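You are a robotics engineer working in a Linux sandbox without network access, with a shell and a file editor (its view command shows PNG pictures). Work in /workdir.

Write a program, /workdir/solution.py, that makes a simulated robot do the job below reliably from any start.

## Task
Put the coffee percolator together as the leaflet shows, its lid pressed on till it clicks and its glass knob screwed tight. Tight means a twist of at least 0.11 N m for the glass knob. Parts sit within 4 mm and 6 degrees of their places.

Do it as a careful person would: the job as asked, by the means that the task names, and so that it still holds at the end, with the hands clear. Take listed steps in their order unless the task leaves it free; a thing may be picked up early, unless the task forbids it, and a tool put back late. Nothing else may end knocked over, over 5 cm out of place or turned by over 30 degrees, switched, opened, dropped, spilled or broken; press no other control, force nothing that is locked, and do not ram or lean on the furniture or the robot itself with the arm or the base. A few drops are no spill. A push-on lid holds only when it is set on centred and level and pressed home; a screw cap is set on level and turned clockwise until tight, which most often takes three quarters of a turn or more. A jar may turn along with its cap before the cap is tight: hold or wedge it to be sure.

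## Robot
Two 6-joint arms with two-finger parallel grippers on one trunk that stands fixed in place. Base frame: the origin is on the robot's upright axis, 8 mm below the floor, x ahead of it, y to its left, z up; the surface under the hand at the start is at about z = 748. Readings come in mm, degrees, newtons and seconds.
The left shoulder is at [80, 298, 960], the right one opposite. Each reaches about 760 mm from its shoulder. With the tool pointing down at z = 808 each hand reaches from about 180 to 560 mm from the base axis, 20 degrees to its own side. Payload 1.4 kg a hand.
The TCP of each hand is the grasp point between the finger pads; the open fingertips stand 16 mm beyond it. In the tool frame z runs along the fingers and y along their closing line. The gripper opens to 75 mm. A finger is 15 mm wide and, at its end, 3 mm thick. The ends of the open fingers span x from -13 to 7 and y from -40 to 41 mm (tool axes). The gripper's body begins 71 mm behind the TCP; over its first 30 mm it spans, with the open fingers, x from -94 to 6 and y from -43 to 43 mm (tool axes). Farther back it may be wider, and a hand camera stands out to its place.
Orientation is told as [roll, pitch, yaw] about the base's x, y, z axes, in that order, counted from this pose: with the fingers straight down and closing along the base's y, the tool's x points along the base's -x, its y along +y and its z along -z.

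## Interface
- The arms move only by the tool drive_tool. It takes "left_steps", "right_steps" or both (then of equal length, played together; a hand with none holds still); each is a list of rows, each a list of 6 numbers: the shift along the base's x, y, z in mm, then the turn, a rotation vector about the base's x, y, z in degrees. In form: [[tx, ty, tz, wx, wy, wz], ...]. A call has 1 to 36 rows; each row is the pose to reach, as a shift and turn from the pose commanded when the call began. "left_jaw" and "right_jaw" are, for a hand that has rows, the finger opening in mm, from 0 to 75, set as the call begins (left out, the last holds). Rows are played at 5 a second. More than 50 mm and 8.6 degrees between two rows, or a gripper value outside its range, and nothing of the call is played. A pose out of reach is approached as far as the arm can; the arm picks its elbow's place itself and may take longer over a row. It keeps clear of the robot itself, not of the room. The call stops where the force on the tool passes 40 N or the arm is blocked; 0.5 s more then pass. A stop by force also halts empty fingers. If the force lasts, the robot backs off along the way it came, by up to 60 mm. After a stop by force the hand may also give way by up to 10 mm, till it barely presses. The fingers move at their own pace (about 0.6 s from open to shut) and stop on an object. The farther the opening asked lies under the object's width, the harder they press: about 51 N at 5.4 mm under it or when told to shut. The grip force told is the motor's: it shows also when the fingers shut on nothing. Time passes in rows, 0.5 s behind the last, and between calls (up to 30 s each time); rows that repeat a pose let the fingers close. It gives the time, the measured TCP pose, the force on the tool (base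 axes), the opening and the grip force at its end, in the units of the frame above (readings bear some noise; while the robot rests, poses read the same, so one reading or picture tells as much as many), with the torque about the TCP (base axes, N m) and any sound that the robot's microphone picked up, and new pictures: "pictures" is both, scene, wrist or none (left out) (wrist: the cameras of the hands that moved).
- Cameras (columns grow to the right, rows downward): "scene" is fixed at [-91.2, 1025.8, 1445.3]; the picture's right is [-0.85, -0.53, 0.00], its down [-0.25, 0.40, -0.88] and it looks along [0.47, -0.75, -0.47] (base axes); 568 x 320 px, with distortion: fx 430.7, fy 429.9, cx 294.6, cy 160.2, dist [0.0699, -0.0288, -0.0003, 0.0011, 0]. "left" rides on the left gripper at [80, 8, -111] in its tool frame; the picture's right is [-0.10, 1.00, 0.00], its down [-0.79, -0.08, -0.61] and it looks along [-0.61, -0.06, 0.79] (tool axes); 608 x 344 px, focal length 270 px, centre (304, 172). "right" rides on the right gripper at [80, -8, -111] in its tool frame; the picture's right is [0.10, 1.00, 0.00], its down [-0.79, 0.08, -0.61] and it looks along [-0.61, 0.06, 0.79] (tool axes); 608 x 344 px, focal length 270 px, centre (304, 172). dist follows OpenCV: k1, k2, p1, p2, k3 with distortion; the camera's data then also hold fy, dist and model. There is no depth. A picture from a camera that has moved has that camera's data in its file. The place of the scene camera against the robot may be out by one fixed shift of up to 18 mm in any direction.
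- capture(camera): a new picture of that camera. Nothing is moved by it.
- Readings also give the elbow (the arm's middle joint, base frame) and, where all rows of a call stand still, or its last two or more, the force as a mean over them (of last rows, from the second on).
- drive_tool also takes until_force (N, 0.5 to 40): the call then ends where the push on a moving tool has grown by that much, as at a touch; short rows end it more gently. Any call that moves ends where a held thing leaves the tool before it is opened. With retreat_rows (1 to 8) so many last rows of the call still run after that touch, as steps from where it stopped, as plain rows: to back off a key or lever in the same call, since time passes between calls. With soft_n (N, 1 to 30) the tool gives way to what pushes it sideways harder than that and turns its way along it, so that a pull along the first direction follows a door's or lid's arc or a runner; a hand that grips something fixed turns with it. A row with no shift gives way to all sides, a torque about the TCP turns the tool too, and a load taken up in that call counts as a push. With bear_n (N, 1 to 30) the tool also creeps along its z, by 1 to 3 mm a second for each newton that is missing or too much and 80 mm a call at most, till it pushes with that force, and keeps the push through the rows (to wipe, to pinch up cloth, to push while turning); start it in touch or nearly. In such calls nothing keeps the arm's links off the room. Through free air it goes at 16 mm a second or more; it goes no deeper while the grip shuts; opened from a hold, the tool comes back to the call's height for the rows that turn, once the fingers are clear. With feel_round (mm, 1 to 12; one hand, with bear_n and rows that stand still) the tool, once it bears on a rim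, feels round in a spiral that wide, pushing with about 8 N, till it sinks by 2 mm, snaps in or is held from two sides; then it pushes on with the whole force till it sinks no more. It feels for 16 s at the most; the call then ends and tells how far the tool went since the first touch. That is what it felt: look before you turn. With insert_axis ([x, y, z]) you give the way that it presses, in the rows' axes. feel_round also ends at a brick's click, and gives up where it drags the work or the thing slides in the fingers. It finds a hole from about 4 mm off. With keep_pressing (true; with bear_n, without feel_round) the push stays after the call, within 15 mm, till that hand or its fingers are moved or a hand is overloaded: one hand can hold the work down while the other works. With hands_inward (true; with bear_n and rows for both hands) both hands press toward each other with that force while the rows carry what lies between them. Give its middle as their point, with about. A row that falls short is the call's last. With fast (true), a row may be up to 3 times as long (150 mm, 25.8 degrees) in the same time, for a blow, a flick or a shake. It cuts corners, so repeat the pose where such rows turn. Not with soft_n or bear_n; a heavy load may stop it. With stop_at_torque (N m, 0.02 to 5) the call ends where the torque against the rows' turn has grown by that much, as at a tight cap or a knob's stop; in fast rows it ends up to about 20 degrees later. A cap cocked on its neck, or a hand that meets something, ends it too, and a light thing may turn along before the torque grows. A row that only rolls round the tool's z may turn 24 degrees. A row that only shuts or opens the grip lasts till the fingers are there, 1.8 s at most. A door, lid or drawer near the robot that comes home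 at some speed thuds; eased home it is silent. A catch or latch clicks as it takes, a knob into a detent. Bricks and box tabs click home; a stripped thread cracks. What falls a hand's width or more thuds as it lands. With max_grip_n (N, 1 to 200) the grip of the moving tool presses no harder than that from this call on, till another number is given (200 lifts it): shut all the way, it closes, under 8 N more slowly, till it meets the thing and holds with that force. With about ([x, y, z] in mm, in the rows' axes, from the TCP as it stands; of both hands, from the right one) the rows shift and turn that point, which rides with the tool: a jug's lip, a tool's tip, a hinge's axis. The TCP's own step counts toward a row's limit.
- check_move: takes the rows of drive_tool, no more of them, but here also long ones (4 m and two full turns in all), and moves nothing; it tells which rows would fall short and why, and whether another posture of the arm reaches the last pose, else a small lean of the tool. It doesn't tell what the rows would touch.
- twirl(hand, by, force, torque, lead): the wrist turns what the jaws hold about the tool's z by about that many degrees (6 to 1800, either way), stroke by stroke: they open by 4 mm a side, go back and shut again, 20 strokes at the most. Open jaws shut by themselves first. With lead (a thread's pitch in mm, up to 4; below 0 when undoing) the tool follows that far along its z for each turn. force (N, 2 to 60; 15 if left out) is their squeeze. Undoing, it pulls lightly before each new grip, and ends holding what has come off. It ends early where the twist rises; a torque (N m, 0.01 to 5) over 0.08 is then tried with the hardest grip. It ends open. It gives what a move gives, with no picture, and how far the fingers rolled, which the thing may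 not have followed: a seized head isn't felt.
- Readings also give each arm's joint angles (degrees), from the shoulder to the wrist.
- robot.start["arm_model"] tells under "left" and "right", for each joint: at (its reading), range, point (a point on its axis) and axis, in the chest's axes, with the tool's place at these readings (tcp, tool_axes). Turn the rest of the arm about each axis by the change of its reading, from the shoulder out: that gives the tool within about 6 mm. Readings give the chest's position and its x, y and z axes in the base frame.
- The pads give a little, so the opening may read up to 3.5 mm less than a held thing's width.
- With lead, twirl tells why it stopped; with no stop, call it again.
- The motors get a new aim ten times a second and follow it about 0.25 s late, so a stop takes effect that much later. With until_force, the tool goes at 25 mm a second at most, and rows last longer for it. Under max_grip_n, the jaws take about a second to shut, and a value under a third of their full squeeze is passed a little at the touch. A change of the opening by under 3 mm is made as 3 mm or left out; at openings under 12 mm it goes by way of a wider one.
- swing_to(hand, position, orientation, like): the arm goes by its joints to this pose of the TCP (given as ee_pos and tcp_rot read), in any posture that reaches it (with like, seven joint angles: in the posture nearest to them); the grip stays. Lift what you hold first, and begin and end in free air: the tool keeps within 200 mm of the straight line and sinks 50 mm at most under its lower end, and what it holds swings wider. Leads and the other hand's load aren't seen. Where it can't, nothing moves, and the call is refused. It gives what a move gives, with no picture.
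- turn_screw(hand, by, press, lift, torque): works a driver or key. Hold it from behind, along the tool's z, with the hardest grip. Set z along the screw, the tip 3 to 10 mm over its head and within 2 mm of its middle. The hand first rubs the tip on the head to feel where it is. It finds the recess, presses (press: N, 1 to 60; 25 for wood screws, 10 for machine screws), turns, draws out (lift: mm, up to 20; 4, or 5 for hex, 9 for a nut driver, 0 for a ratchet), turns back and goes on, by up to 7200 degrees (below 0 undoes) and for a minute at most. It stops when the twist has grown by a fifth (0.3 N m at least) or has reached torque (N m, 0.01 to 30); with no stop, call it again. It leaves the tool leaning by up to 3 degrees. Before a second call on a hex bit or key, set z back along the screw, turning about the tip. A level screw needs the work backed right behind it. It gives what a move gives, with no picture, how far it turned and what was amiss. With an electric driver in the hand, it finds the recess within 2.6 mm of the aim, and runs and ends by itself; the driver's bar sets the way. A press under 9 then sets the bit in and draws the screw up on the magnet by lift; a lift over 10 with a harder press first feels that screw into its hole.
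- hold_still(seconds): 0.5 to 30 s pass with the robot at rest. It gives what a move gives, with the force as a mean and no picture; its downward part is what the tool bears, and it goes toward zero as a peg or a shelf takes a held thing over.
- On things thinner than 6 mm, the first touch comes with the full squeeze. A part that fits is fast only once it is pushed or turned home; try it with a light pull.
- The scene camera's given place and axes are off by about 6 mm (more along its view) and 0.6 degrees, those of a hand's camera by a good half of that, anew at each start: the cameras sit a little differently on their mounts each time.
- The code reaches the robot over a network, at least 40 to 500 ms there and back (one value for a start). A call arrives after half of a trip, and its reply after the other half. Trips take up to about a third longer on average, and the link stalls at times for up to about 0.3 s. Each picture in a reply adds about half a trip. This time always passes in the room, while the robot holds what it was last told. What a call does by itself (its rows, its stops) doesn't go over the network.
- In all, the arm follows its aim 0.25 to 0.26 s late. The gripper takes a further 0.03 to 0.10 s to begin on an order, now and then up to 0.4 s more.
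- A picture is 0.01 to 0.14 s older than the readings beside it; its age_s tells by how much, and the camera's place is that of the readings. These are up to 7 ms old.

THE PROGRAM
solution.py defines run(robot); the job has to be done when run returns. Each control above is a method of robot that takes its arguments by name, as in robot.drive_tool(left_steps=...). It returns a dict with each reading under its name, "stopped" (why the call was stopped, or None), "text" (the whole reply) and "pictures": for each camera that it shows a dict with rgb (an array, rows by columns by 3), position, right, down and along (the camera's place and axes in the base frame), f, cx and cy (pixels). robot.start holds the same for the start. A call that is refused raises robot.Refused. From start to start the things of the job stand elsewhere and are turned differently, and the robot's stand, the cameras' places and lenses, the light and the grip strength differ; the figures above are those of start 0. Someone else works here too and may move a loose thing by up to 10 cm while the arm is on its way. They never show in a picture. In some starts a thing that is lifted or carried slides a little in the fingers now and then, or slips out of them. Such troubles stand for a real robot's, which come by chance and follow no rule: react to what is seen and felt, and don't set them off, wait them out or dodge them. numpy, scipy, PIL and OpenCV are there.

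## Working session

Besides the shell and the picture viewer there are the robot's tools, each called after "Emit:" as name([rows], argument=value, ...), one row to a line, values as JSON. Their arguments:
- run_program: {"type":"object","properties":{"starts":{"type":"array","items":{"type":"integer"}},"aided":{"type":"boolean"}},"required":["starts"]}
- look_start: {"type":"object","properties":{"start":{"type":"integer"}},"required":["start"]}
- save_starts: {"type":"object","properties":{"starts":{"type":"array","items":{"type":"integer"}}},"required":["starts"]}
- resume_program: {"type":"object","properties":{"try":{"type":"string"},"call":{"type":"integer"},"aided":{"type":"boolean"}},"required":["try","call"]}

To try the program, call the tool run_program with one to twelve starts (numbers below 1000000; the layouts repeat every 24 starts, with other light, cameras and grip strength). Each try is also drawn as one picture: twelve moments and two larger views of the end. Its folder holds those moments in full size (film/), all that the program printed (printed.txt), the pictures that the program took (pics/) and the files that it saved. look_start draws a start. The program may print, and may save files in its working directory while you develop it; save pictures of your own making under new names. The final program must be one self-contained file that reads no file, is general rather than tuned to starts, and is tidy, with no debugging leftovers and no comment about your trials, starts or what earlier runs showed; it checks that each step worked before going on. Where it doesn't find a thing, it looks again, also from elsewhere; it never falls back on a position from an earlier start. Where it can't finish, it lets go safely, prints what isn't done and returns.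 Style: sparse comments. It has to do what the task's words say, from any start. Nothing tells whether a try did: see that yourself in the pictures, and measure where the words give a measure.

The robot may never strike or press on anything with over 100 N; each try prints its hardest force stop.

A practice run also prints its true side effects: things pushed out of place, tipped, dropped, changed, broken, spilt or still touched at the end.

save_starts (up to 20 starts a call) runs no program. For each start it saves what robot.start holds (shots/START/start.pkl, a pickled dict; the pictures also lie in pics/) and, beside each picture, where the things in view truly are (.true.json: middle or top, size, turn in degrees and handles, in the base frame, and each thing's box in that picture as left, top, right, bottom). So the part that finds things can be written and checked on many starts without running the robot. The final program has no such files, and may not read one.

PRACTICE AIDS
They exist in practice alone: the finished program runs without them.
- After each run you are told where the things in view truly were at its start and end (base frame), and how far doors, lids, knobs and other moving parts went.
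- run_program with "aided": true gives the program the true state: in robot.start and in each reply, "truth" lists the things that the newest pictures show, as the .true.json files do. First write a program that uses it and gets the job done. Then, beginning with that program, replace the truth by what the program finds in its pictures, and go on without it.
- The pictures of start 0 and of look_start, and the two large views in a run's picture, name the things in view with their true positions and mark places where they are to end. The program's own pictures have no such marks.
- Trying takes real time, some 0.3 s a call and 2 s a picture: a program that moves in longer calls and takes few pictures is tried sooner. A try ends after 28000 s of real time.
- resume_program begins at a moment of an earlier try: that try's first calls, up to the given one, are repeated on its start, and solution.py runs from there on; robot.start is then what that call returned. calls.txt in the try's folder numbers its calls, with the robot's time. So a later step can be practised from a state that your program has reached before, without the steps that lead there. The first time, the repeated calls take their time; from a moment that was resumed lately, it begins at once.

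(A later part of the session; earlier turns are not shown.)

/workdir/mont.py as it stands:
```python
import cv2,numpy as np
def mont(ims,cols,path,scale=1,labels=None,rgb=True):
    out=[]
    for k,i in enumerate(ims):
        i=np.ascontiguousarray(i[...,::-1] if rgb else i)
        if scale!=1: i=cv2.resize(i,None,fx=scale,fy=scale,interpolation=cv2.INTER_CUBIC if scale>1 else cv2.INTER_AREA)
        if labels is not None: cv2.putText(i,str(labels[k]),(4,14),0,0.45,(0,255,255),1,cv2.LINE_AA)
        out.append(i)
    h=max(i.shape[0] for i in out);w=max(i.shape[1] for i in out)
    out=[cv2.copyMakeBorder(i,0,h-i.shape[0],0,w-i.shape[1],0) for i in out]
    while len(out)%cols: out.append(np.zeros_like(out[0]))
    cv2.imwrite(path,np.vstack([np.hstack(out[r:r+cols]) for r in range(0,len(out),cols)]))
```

```bash
cd /workdir && cat mod/40_scene.py mod/50_plan.py
```

```text
# ---------------------------------------------------------------- the table and what is on it

AREA_LOW, AREA_HIGH = np.array([180, -520]), np.array([940, 520])
CELL = 5
HANDLE = np.array([(70, 0, 119), (85, 0, 119), (100, 0, 105), (100, 0, 90), (100, 0, 75), (100, 0, 60), (85, 0, 42), (70, 0, 42)])
SPOUT = np.array([(-62, 0, 130), (-68, 0, 136), (-60, 5, 136), (-60, -5, 136)])


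class Scene:
    def __init__(self, arms):
        self.arms = arms
        self.table = 742.0
        self.things = {}
        self.sightings = []
        self.handle = 0.0
        self.bare = np.zeros((AREA_HIGH - AREA_LOW) // CELL, bool)
        self.room = np.zeros(self.bare.shape)

    def others(self, shape):
        return [thing for thing in self.things.values() if thing.shape is not shape]

    def places(self, step):
        return grid(*(np.arange(low, high, step) for low, high in zip(AREA_LOW, AREA_HIGH)), [self.table])

    def refine(self, doubts=(20, 20)):
        for doubt in doubts:
            self.table = adjust(self.sightings, self.table, self.arms, doubt=doubt)

    def spot_alone(self, view, shape):
        """Finds a coloured part in a single view whose place is only roughly known."""
        places = likely_places([view], shape, self.places(5))
        for place in peaks(places, likeness([view], shape, places), 1, 0):
            ray = place + shape.height / 2 * UP - view.X[:3, 3]
            places = place + grid(span(12, 2), span(12, 2), span(0.12, 0.03)) @ np.array([(1, 0, 0), (0, 1, 0), ray])
            scores = likeness([view], shape, places)
            thing = Thing(shape, pose(places[scores.argmax()]), (30, 30, 20, 3, 3, 1), False)
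            found = fit([view], [thing], self.table, sigmas=(4, 3, 2, 2, 1.5, 1, 0.8), slack=0.01)
            if scores.max() > 0.2 and quality(found, thing) > 0.5 and found[0].share > 0.6:
                return found
        return []

    def calibrate(self, views):
        """Finds the arms' errors from the coloured parts, seen from several places."""
        self.sightings = []
        for shape in (POT, LID, FILTER, RING):
            found = [s for view in views for s in self.spot_alone(view, shape)]
            groups = [[s for s in found if norm(s.thing.foot - lead.thing.foot) < 50] for lead in found]
            group = max(groups, key=len, default=[])
            if len(group) > 1:
                thing = Thing(shape, pose(np.mean([s.thing.foot for s in group], 0)))
                for s in group:
                    s.thing = thing
                self.sightings += group
        self.refine((1e5, 1e3, 100, 20, 20))
        for view in views:
            view.update()

    def search(self, views, shape, places):
        """The best match of a shape standing at one of the places: its score, the thing and its sightings."""
        others = self.others(shape)
        for other in others:
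            if other.on_table:
                places = places[norm((places - other.foot)[:, :2], axis=1) > shape.radius + other.shape.radius - 8]
        places = likely_places(views, shape, places)
        best = (0, None)
        for place in peaks(places, likeness(views, shape, places, others), 3, 15):
            close = place + grid(span(3, 1), span(3, 1), [0])
            scores = likeness(views, shape, close, others)
            if scores.max() > best[0]:
                best = scores.max(), close[scores.argmax()]
        if best[1] is None:
            return 0, None, []
        thing = Thing(shape, pose(best[1]))
        return best[0], thing, fit(views, [thing], self.table, others, (2, 1.5, 1, 0.8), slack=1.0)

    def find(self, views, shape, near=None, reach=0, enough=0.22):
        """Looks for a part on the table, everywhere or around a place, and notes where it is."""
        places = self.places(3) if near is None else grid(span(reach, 2), span(reach, 2), [0]) + (*near[:2], self.table)
        score, thing, found = self.search(views, shape, places)
        say('  find', shape.name, score, thing and thing.foot, thing and quality(found, thing))  # DEV
        if score < enough:
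            return None
        self.things[shape] = thing
        return found

    def learn(self, sightings, views):
        self.sightings += [s for s in sightings if s.quality > 0.5 and s.thing.shape not in (SPRING, KNOB)]
        self.refine()
        for view in views:
            view.update()

    def find_handle(self, views):
        angles = np.arange(0, 360, 3)
        pot = self.things[POT]
        spots = np.array([apply(pose(pot.foot, (0, 0, angle)), np.vstack([HANDLE, SPOUT])) for angle in angles])
        scores = np.zeros(len(angles))
        for view in views:
            at = view.index(view.pixels(spots))
            blue = view.layers[BLUE][at] / 127 - view.layers[TABLE][at] / 127 - 0.3
            scores += (blue * view.without(self.things.values())[at]).sum(1)
        self.handle = angles[scores.argmax()]

    def map_table(self, views):
        """Notes where bare table was seen or a part stands, and how far each place is from anything else."""
        places = self.places(CELL)
        bare = self.bare.ravel()
        for view in views:
            at = view.index(view.pixels(places))
            steep = unit(view.X[:3, 3] - places)[:, 2] > 0.5
            bare |= view.clear[at] & steep & (view.layers[TABLE][at] > 80)
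        for thing in self.things.values():
            bare |= norm((places - thing.foot)[:, :2], axis=1) < thing.shape.radius + 9
        closed = cv2.morphologyEx(self.bare.astype("u1"), cv2.MORPH_CLOSE, np.ones((3, 3), "u1"))
        self.room = cv2.distanceTransform(np.pad(closed, 1), cv2.DIST_L2, 5)[1:-1, 1:-1] * CELL

    def room_at(self, points):
        cells = np.clip(np.round((points[..., :2] - AREA_LOW) / CELL).astype(int), 0, np.array(self.room.shape) - 1)
        return self.room[cells[..., 0], cells[..., 1]]

    def pot_posts(self, foot, handle):
        return [(*(foot + away * direction(handle))[:2], radius, foot[2] + top)
                for away, radius, top in ((0, 56, 150), (75, 10, 126), (97, 10, 126), (-66, 14, 140))]

    def posts(self, but=()):
        """The parts as upright cylinders: x, y, radius and top."""
        posts = [(0, 0, 90, 1500)]
        for shape, thing in self.things.items():
            if shape is POT and shape not in but:
                posts += self.pot_posts(thing.foot, self.handle)
            elif shape not in but:
                steps = {STEM: ((34, 10), (8, 157)), LID: ((57, 16), (35, 23), (13, 38)), PLATE: ((46, 3), (11, 14))}
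                posts += [(*thing.foot[:2], r, thing.foot[2] + z) for r, z in steps.get(shape, [(shape.radius, shape.height + 3)])]
        return np.array(posts)

    def crowding(self, points, posts):
        """A cost for points that come close to parts, to the table, or low over places that are not bare."""
        height = points[..., 2] - self.table
        strange = ((height < 55) & (self.room_at(points) == 0)).sum(-1)
        return nearness(gap_to(points, posts)) + 4 * np.sqrt(strange)


def gap_to(points, posts):
    aside = norm(points[..., None, :2] - posts[:, :2], axis=-1) - posts[:, 2]
    return np.maximum(aside, points[..., None, 2] - posts[:, 3]).min((-1, -2))


def nearness(gap):
    return np.maximum(14 - gap, 0) ** 2 / 2


# ---------------------------------------------------------------- planning

FINGERTIP = np.array([6.8, 0, 12.8])
STEM_TIP = 160.0


@dataclass
class Handling:
    """How a part is gripped, and its foot's heights over the table as it meets the pot's stack, is let go and sits."""
    grip_height: float
    width: float
    force: float
    meets: float
    let_go: float
    sits: float


HANDLING = {
    POT: Handling(128, 16, 200, 0, 0, 0),
    STEM: Handling(128, 12, 40, 152, 3, 3),
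    SPRING: Handling(6, 15, 15, STEM_TIP, 125, 69),
    BASKET: Handling(20, 15, 40, STEM_TIP, 125, 89),
    FILTER: Handling(15, 22, 30, STEM_TIP, 108, 91),
    PLATE: Handling(4.5, 22, 40, STEM_TIP, 136, 129),
    LID: Handling(25, 26, 40, 152, 143, 140),
    RING: Handling(1.5, 42, 6, 178, 165, 163),
    KNOB: Handling(9, 41, 25, 178, 174, 171),
}


def filled(pieces):
    points = np.vstack([(piece[:, None] * s + piece * (1 - s)).reshape(-1, 3) for piece in pieces for s in (0.17, 0.33, 0.5)])
    points = np.vstack([*pieces, points])
    return points[np.unique(np.round(points / 14), axis=0, return_index=True)[1]]


@lru_cache
def hand_points(opening):
    return filled([*hand_pieces(opening), *CAMERA_PIECES, grid((-80, -8), (-36, 36), (-275, -200))])


def load_points(shape, Z):
    points = np.vstack([shape.hull, HANDLE, SPOUT]) if shape is POT else shape.hull
    return apply(Z, points)


def strain(arm, X):
    """A cost for poses near or past the arm's limits."""
    q, stretch = solve_joints(arm.side, X)
    q = q - np.array([arm.errors[6 * i + 3:6 * i + 6] @ JOINT_AXES[i] for i in range(6)])
    past = np.maximum(np.maximum(JOINT_LOW - q, q - JOINT_HIGH).max(-1) * 4, np.maximum(stretch - FULL_STRETCH, 200 - stretch))
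    return np.maximum(past + 20, 0) ** 2 / 30 + 1000 * (past > 0)


def grasp_pose(place, heading, pitch):
    X = tool_pose((0, 0, 0), heading, pitch)
    return shifted(X, place - apply(X, FINGERTIP) - 1.5 * direction(heading))


def sweep(points, *poses):
    steps = [between(A, B, s) for A, B in zip(poses, poses[1:])
             for s in np.linspace(0, 1, 2 + int(norm(B[:3, 3] - A[:3, 3]) / 25))[1:]]
    return np.vstack([apply(X, points) for X in steps])


def way_up(scene, arm, X, points, posts, height):
    """The cost and end of the best straight way from X to where the hand and its load are this high."""
    rise = scene.table + height - apply(X, points)[:, 2].min()
    if rise <= 0:
        return 0, X
    inward = bearing(arm.root - X[:3, 3])
    options = []
    for back, aside in [(0, 0), *product((50, 100, 160), (0, -50, 50))]:
        end = shifted(X, rise * UP + back * direction(inward + aside))
        cost = strain(arm, end) + back / 50
        if cost < 1000:
            cost += nearness(gap_to(sweep(points, X, end), posts))
        options.append((cost, end))
        if cost < 4:
            break
    return min(options, key=lambda option: option[0])


def route(scene, arm, goal, points, but=()):
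    """Poses that take the hand to the goal over everything in between."""
    posts, start = scene.posts(but), arm.tool
    options = []
    for height in (0, 70, posts[1:, 3].max() - scene.table + 20):
        (first, A), (last, B) = (way_up(scene, arm, X, points, posts, height) for X in (start, goal))
        middle = scene.crowding(sweep(points, A, B), posts)
        options.append((first + last + middle + height / 50, [X for X in (A, B) if X is not start and X is not goal]))
    return [*min(options, key=lambda option: option[0])[1], goal]


def over_pot(arm, foot, pitch):
    """The cost of working over a pot at this place with this pitch."""
    heading = bearing(foot - arm.root)
    return sum(strain(arm, tool_pose(foot + height * UP, heading, pitch)) for height in (130, 225))


def grasps(scene, arms, shape, pot_foot):
    """Ways to take a part, best first, as (cost, arm, pose)."""
    thing, handling = scene.things[shape], HANDLING[shape]
    points, posts = hand_points(handling.width + 22), scene.posts([shape])
    options = []
    for arm, pitch, aside in product(arms, range(12, 56, 4), span(60, 15)):
        heading = bearing(thing.foot - arm.root) + aside
        X = grasp_pose(thing.foot + handling.grip_height * UP, heading, pitch)
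        cost = (abs(pitch - (36 if shape is STEM else 24)) / 6) ** 1.5 + (aside / 25) ** 2 + strain(arm, X)
        cost += strain(arm, shifted(X, 15 * UP)) + over_pot(arm, pot_foot, pitch) + max(-arm.side * thing.foot[1], 0) / 30
        if shape is STEM:
            cost += strain(arm, tool_pose(pot_foot + 320 * UP, bearing(pot_foot - arm.root), pitch))
        if cost < 1000:
            camera = apply(X, np.vstack(CAMERA_PIECES))[:, 2].min() - scene.table
            cost += nearness(camera + 6) + scene.crowding(sweep(points, X @ pose((0, 0, -75)), X), posts)
            options.append((cost, arm, X))
    options = sorted(options, key=lambda option: option[0])[:6]
    options = [(cost + way_up(scene, arm, X @ pose((0, 0, -55)), points, posts, 175)[0], arm, X) for cost, arm, X in options]
    return sorted(options, key=lambda option: option[0])


def looking_at(arm, target, heading, pitch, away):
    X = tool_pose((0, 0, 0), heading, pitch)
    return shifted(X, target - apply(X @ arm.mount, away * unit(np.array([0, -0.12, 1]))))


def hands_gap(points, others):
    return cKDTree(others).query(points)[0].min()


def lookout(scene, arm, target, busy, heading_of_other=None):
    """A pose from which this arm sees the target well, clear of the other hand's points."""
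    points, posts = hand_points(75), scene.posts()
    options = []
    for aside, pitch, away in product(span(40, 20), (20, 30, 40), (270, 310, 360)):
        heading = bearing(target - arm.root) + aside
        X = looking_at(arm, target, heading, pitch, away)
        cost = strain(arm, X) + away / 20 + abs(pitch - 27) / 5 + abs(aside) / 20
        if heading_of_other is not None:
            cost += 20 * np.cos((heading - heading_of_other) * RAD) ** 2
        if cost < 1000:
            cost += nearness(gap_to(apply(X, points), posts) - 10) + nearness(hands_gap(apply(X, points), busy) - 35)
        options.append((cost, X))
    return min(options, key=lambda option: option[0])[1]
```

```bash
cd /workdir && cat mod/60_job.py dev/head.py dev/lib.py dev/sh.py
```

```text
# ---------------------------------------------------------------- the job

SURVEY = ((-35, 250, 1005, 5, 0), (-38, 400, 1005, 15, 0), (-5, 400, 1005, 15, 0), (-20, 440, 985, 20, -20))
SEARCH_ORDER = (POT, LID, FILTER, RING, BASKET, PLATE, STEM, KNOB, SPRING)


class Job:
    def __init__(self, robot):
        self.body = Body(robot)
        self.arms = [Arm(name, self.body) for name in ("left", "right")]
        self.scene = Scene(self.arms)
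        self.stack = {}

    def other(self, arm):
        return self.arms[arm is self.arms[0]]

    def look(self, arm):
        view = View(self.body.call("capture", camera=arm.name), arm, self.other(arm))
        log('view', arm.name, self.body.reply, [(a.errors.copy(), a.mount, a.table_tint) for a in self.arms], self.scene.table)  # DEV
        return view

    def travel(self, arm, goal, jaw=None, load=None, **options):
        points = hand_points(round(max(arm.opening, jaw or 0)))
        if load:
            points = np.vstack([points, load_points(*load)])
        poses = route(self.scene, arm, goal, points)
        other = self.other(arm)
        if hands_gap(apply(other.tool, hand_points(75)), sweep(points, arm.tool, *poses)) < 40:
            self.park(other)
        arm.move(*poses, jaw=jaw, **options)

    def park(self, arm):
        home = tool_pose((270, 350 * arm.side, 1000), 8 * arm.side, 8)
        if norm(arm.tool[:3, 3] - home[:3, 3]) > 25:
            arm.move(*route(self.scene, arm, home, hand_points(75)))

    def survey(self):
        scene, views = self.scene, []
        for arm in self.arms:
            raised = [shifted(arm.tool, (-40, 0, 100))] if arm.tool[2, 3] < 960 else []
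            arm.move(*raised, tool_pose((290, 300 * arm.side, 1000), 0, 4), jaw=75)
            views.append(self.look(arm))
        for arm in self.arms:
            for angle, away, height, pitch, aside in SURVEY:
                place = arm.root + away * direction(angle * arm.side) + height * UP
                arm.move(tool_pose(place, (angle + aside) * arm.side, pitch), jaw=0)
                views.append(self.look(arm))
            arm.move(tool_pose((270, 350 * arm.side, 1000), 8 * arm.side, 8), jaw=40)
            views.append(self.look(arm))
            own = [view for view in views if view.arm is arm]
            fit_mount(own)
            for view in own:
                view.update()
            fit_table_tint(own, scene.table)
        for _ in range(2):
            scene.calibrate(views)
        for shape in SEARCH_ORDER:
            if found := scene.find(views, shape):
                scene.sightings = [s for s in scene.sightings if s.thing.shape is not shape]
                scene.learn(found, views)
        scene.find_handle(views)
        scene.map_table(views)
        say('table', scene.table, 'handle', scene.handle)  # DEV

    def pick(self, shape):
        scene, handling = self.scene, HANDLING[shape]
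        options = grasps(scene, self.arms, shape, scene.things[POT].foot)
        if not options:
            raise Setback(f"the {shape.name} is out of reach")
        cost, arm, X = options[0]
        say(shape.name, arm.name, 'cost', cost, 'pitch', tilt(X @ DOWNWARD), self.body.reply['clock'])  # DEV
        old = scene.things[shape]
        self.travel(arm, X @ pose((0, 0, -55)), jaw=handling.width + 22)
        view = self.look(arm)
        thing = Thing(shape, old.X, (2, 2, 0.2, 0.1, 0.1, 1))
        found = fit([view], [thing], scene.table, scene.others(shape), (5, 4, 3, 2, 1.5, 1, 0.8))
        show(view, [thing], 'pre')  # DEV
        say('  pre', quality(found, thing), view.station.fix, thing.foot - old.foot, likeness([view], shape, thing.foot[None]))  # DEV
        X = shifted(X, thing.foot - old.foot) @ inv(motion(view.station.fix))
        arm.move(X, step=15)
        arm.nudge(X, FINGERTIP, (1.5, 1.5, 1.2, 1, 1, 3))
        view = self.look(arm)
        found = fit([view], [thing], scene.table, scene.others(shape), slack=2)
        show(view, [thing], 'at')  # DEV
        Z = arm.mount @ inv(view.X) @ thing.X
        say('  at', quality(found, thing), view.station.fix, 'tip', apply(inv(Z), FINGERTIP))  # DEV
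        arm.grip(0, handling.force)
        say('  grip', arm.opening, self.body.reply[arm.name + '_grasp_force'])  # DEV
        Z[1, 3] = 0
        del scene.things[shape]
        arm.move(shifted(X, 12 * UP), shifted(X @ pose((0, 0, -40)), 20 * UP), step=20)
        return arm, self.in_hand(self.look(arm), shape, Z)

    def in_hand(self, view, shape, Z):
        tool = view.tool
        held = Thing(shape, tool @ Z, (2, 2, 2, 2, 2, 1), False)
        found = fit([view], [held], self.scene.table, sigmas=(5, 4, 3, 2, 1.5, 1, 0.8), slack=0.01)
        show(view, [held], 'held')  # DEV
        say('  held', quality(found, held), twist(inv(tool @ Z) @ held.X), (inv(tool) @ held.X)[1, 2:])  # DEV
        return inv(tool) @ held.X

    def holding_at(self, arm, Z, foot):
        """The tool pose that holds the part upright with its foot at this place."""
        X = inv(Z)
        heading = bearing(X[:3, 1]) - 90
        return pose(foot, (0, 0, bearing(foot - arm.root) - heading)) @ X

    def see_pot(self, views, reach=12):
        scene = self.scene
        for shape in self.stack:
            scene.things.pop(shape, None)
        found = scene.find(views, POT, scene.things[POT].foot, reach, 0.05)
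        for shape, offset in self.stack.items():
            scene.things[shape] = Thing(shape, shifted(scene.things[POT].X, offset), (3, 3, 3, 1, 1, 1), False)
        return found

    def place(self, arm, shape, Z):
        scene, handling, helper = self.scene, HANDLING[shape], self.other(arm)
        pot = scene.things[POT]
        axis = self.stack[STEM] * (1, 1, 0) if shape in (SPRING, BASKET, FILTER, PLATE) else np.zeros(3)
        above, inside = (self.holding_at(arm, Z, pot.foot + z * UP) for z in (handling.meets + 25, handling.let_go))
        busy = sweep(hand_points(50), above, inside, above @ pose((0, 0, -60)))
        self.travel(helper, lookout(scene, helper, pot.foot + 150 * UP, busy, bearing(pot.foot - arm.root)), jaw=75)
        self.see_pot([self.look(helper)])
        pot = scene.things[POT]
        self.travel(arm, self.holding_at(arm, Z, pot.foot + (handling.meets + 25) * UP), load=(shape, Z))
        stops = {STEM: (158, 9), FILTER: (150, 134)}.get(shape, (handling.meets + 6,))
        fix = np.eye(4)
        for height in stops:
            arm.move(self.holding_at(arm, Z, pot.foot + axis + (height + 1) * UP) @ inv(fix), step=12)
            for attempt in range(5):
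                views = [self.look(arm), self.look(helper)]
                Z = self.in_hand(views[0], shape, Z) if shape is not STEM else Z
                held = Thing(shape, arm.tool @ fix @ Z, (2, 2, 2, 1.5, 1.5, 1), False)
                found = fit(views, [pot, held], scene.table, scene.things.values())
                for view in views: show(view, [pot, held], 'align')  # DEV
                fix = inv(arm.tool) @ views[0].tool
                Z = inv(arm.tool @ fix) @ held.X
                error = pot.foot + axis + height * UP - held.foot
                say('  align', error, 'tilt', tilt(held.X), [round(float(s.quality), 2) for s in found], twist(fix), true_rel(self, shape))  # DEV
                if norm(error[:2]) < 0.8 and abs(error[2]) < 3 and tilt(held.X) < 2:
                    break
                arm.nudge(self.holding_at(arm, Z, held.foot + error) @ inv(fix), Z[:3, 3], (0.45, 0.45, 2, 0.8, 0.8, 4))
        q = arm.q
        start = apply(arm.tool, Z[:3, 3])
        arm.follow(q + np.outer((4, 8, 12), (0, 1, 0, 0, 0, 0)) / -arm.levers(q, Z[:3, 3])[2, 1], free=False)
        say('  dip', apply(arm.tool, Z[:3, 3]) - start)  # DEV
        if handling.let_go < height - 14:
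            arm.move(self.holding_at(arm, Z, pot.foot + axis + handling.let_go * UP) @ inv(fix), step=6, free=False)
        say('  down', apply(arm.tool @ fix, Z[:3, 3]) - pot.foot - axis)  # DEV
        for a in self.arms: show(self.look(a), [], 'down')  # DEV
        say('   true', true_rel(self, shape), true_rel(self, STEM))  # DEV
        arm.grip(handling.width + 12)
        self.stack[shape] = axis + handling.sits * UP
        clear = shifted(arm.tool, (pot.foot[2] + max(handling.sits + shape.height, 160) + 30 - arm.tool[2, 3]) * UP)
        arm.move(clear, step=15)
        arm.move(looking_at(arm, pot.foot + 150 * UP, bearing(pot.foot - arm.root), 20, 230), jaw=75)
        self.inspect(shape)

    def inspect(self, shape):
        scene = self.scene
        views = [self.look(arm) for arm in self.arms]
        self.see_pot(views)
        pot, stem, part = (scene.things[s] for s in (POT, STEM, shape))
        stem.slack = (5, 5, 1, 0.2, 0.2, 1)
        things = list(dict.fromkeys([pot, stem, part]))
        found = fit(views, things, scene.table, scene.things.values(), (5, 4, 3, 2, 1.5, 1, 0.8))
        for view in views: show(view, [scene.things[s] for s in (POT, *self.stack)], 'inspect')  # DEV
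        self.stack[STEM] = stem.top - STEM.height * UP - pot.foot
        say('  inspect', part.foot - pot.foot, tilt(part.X), 'stem', self.stack[STEM], [round(float(quality(found, t)), 2) for t in things], true_rel(self, shape), true_rel(self, STEM))  # DEV
        scene.learn([s for s in found if s.thing is pot], views)


def run(robot):
    job = Job(robot)
    job.survey()
    for shape in PARTS:
        arm, Z = job.pick(shape)
        job.place(arm, shape, Z)
import pickle as _pk
_F=open('log.pkl','wb');_T=open('log.txt','w')
np.set_printoptions(precision=2,suppress=True,linewidth=200)
def log(*a):
    _pk.dump(a,_F);_F.flush()
def say(*a):
    print(*[round(float(x),2) if isinstance(x,(float,np.floating)) else x for x in a],file=_T,flush=True)
_N={'percolator pot':POT,'pump stem':STEM,'stem spring':SPRING,'coffee basket':BASKET,'mesh filter':FILTER,'spreader plate':PLATE,'percolator lid':LID,'seal ring':RING,'glass knob':KNOB}
def true_rel(job,shape):
    T={_N[t['name']]:t for t in job.body.reply.get('truth') or [] if t['name'] in _N}
    if POT not in T or shape not in T: return ''
    f=lambda t:np.r_[t['centre'][:2],t['foot_top_z'][0]]
    return 'T%s t%s'%((f(T[shape])-f(T[POT])+12*direction(T[POT]['yaw'])).round(1),T[shape]['tilt'])
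_K=[0]
def show(v,things,tag):
    import os
    os.makedirs('my',exist_ok=True);scale=2
    im=cv2.resize((255*(v.rgb/255)**.8).astype('u1'),None,fx=scale,fy=scale,interpolation=cv2.INTER_CUBIC)
    for t in things:
        Z=inv(v.X)@t.X;eye=inv(Z)[:3,3];P,_=t.shape.edges(eye,4*norm(eye)/v.f);x=apply(Z,P);uv=v.project(x);ok=v.clear[v.index(uv)]&(x[:,2]>20)
        for o in things:
            if o is not t: I=inv(o.X)@t.X;ok&=~o.shape.hides(apply(I,P),apply(I,eye))
        for q in (uv[ok]+.5)*scale-.5: cv2.circle(im,tuple(np.round(q*4).astype(int)),2,(0,255,0),-1,cv2.LINE_AA,2)
    _K[0]+=1;cv2.imwrite('my/%03d_%s_%s.jpg'%(_K[0],tag,v.arm.name[0]),im[::-1,::-1,::-1])
    print('#%d'%_K[0],end='',file=_T)
import os
os.environ['OPENBLAS_NUM_THREADS']='1'
import glob,pickle,sys,time
sys.path.insert(0,'/workdir')
from mont import mont
for _f in sorted(glob.glob('/workdir/mod/*.py')): exec(compile(open(_f).read(),_f,'exec'))
cv2.setNumThreads(1)
np.set_printoptions(precision=2,suppress=True,linewidth=190)
NAMES={'percolator pot':POT,'pump stem':STEM,'stem spring':SPRING,'coffee basket':BASKET,'mesh filter':FILTER,'spreader plate':PLATE,'percolator lid':LID,'seal ring':RING,'glass knob':KNOB}
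def truths(replies):
    T={}
    for r in replies:
        for t in r.get('truth') or []:
            if t['name'] in NAMES:
                s=NAMES[t['name']];T[s]=pose(np.r_[t['centre'][:2],t['foot_top_z'][0]]-direction(t['yaw'])*12*(s is POT),(0,0,t['yaw']))
    return T
def draw(v,things,scale=1,gamma=1):
    im=cv2.resize((255*(v.rgb/255)**gamma).astype('u1'),None,fx=scale,fy=scale,interpolation=cv2.INTER_CUBIC)
    for t in things:
        Z=inv(v.X)@t.X;eye=inv(Z)[:3,3];P,_=t.shape.edges(eye,4*norm(eye)/v.f/scale**.5);x=apply(Z,P);uv=v.project(x);ok=v.clear[v.index(uv)]&(x[:,2]>20)
        for o in things:
            if o is not t: I=inv(o.X)@t.X;ok&=~o.shape.hides(apply(I,P),apply(I,eye))
        for q in (uv[ok]+.5)*scale-.5: cv2.circle(im,tuple(np.round(q*4).astype(int)),2,(0,255,0),-1,cv2.LINE_AA,2)
    return im
def log(*a): pass
def say(*a): print(*[round(float(x),2) if isinstance(x,float) else x for x in a])
def load(run):
    f=open(sorted(glob.glob(f'/workdir/runs/{run}/log.pkl'))[-1],'rb');L=[]
    try:
        while 1: L.append(pickle.load(f))
    except (EOFError,pickle.UnpicklingError): return L
import sys,glob,cv2;sys.path.insert(0,'/workdir')
from mont import mont
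d=sorted(glob.glob('/workdir/runs/'+sys.argv[1]))[-1]
ids=[]
for a in sys.argv[2].split(','):
    b=a.split('-');ids+=range(int(b[0]),int(b[-1])+1)
F=[f for i in ids for f in glob.glob(d+'/my/%03d_*'%i)]
mode=sys.argv[3] if len(sys.argv)>3 else 'c'
ims=[cv2.imread(f) for f in F];lab=[f.split('/')[-1][:-4] for f in F]
if mode=='f': mont(ims,2,'/workdir/pics/m.png',.5,lab,False)
elif mode=='z': mont([i[208:,348:868] for i in ims],min(3,len(ims)),'/workdir/pics/m.png',1,lab,False)
else: mont([i[168:,348:868] for i in ims],min(5,len(ims)),'/workdir/pics/m.png',.6,lab,False)
```

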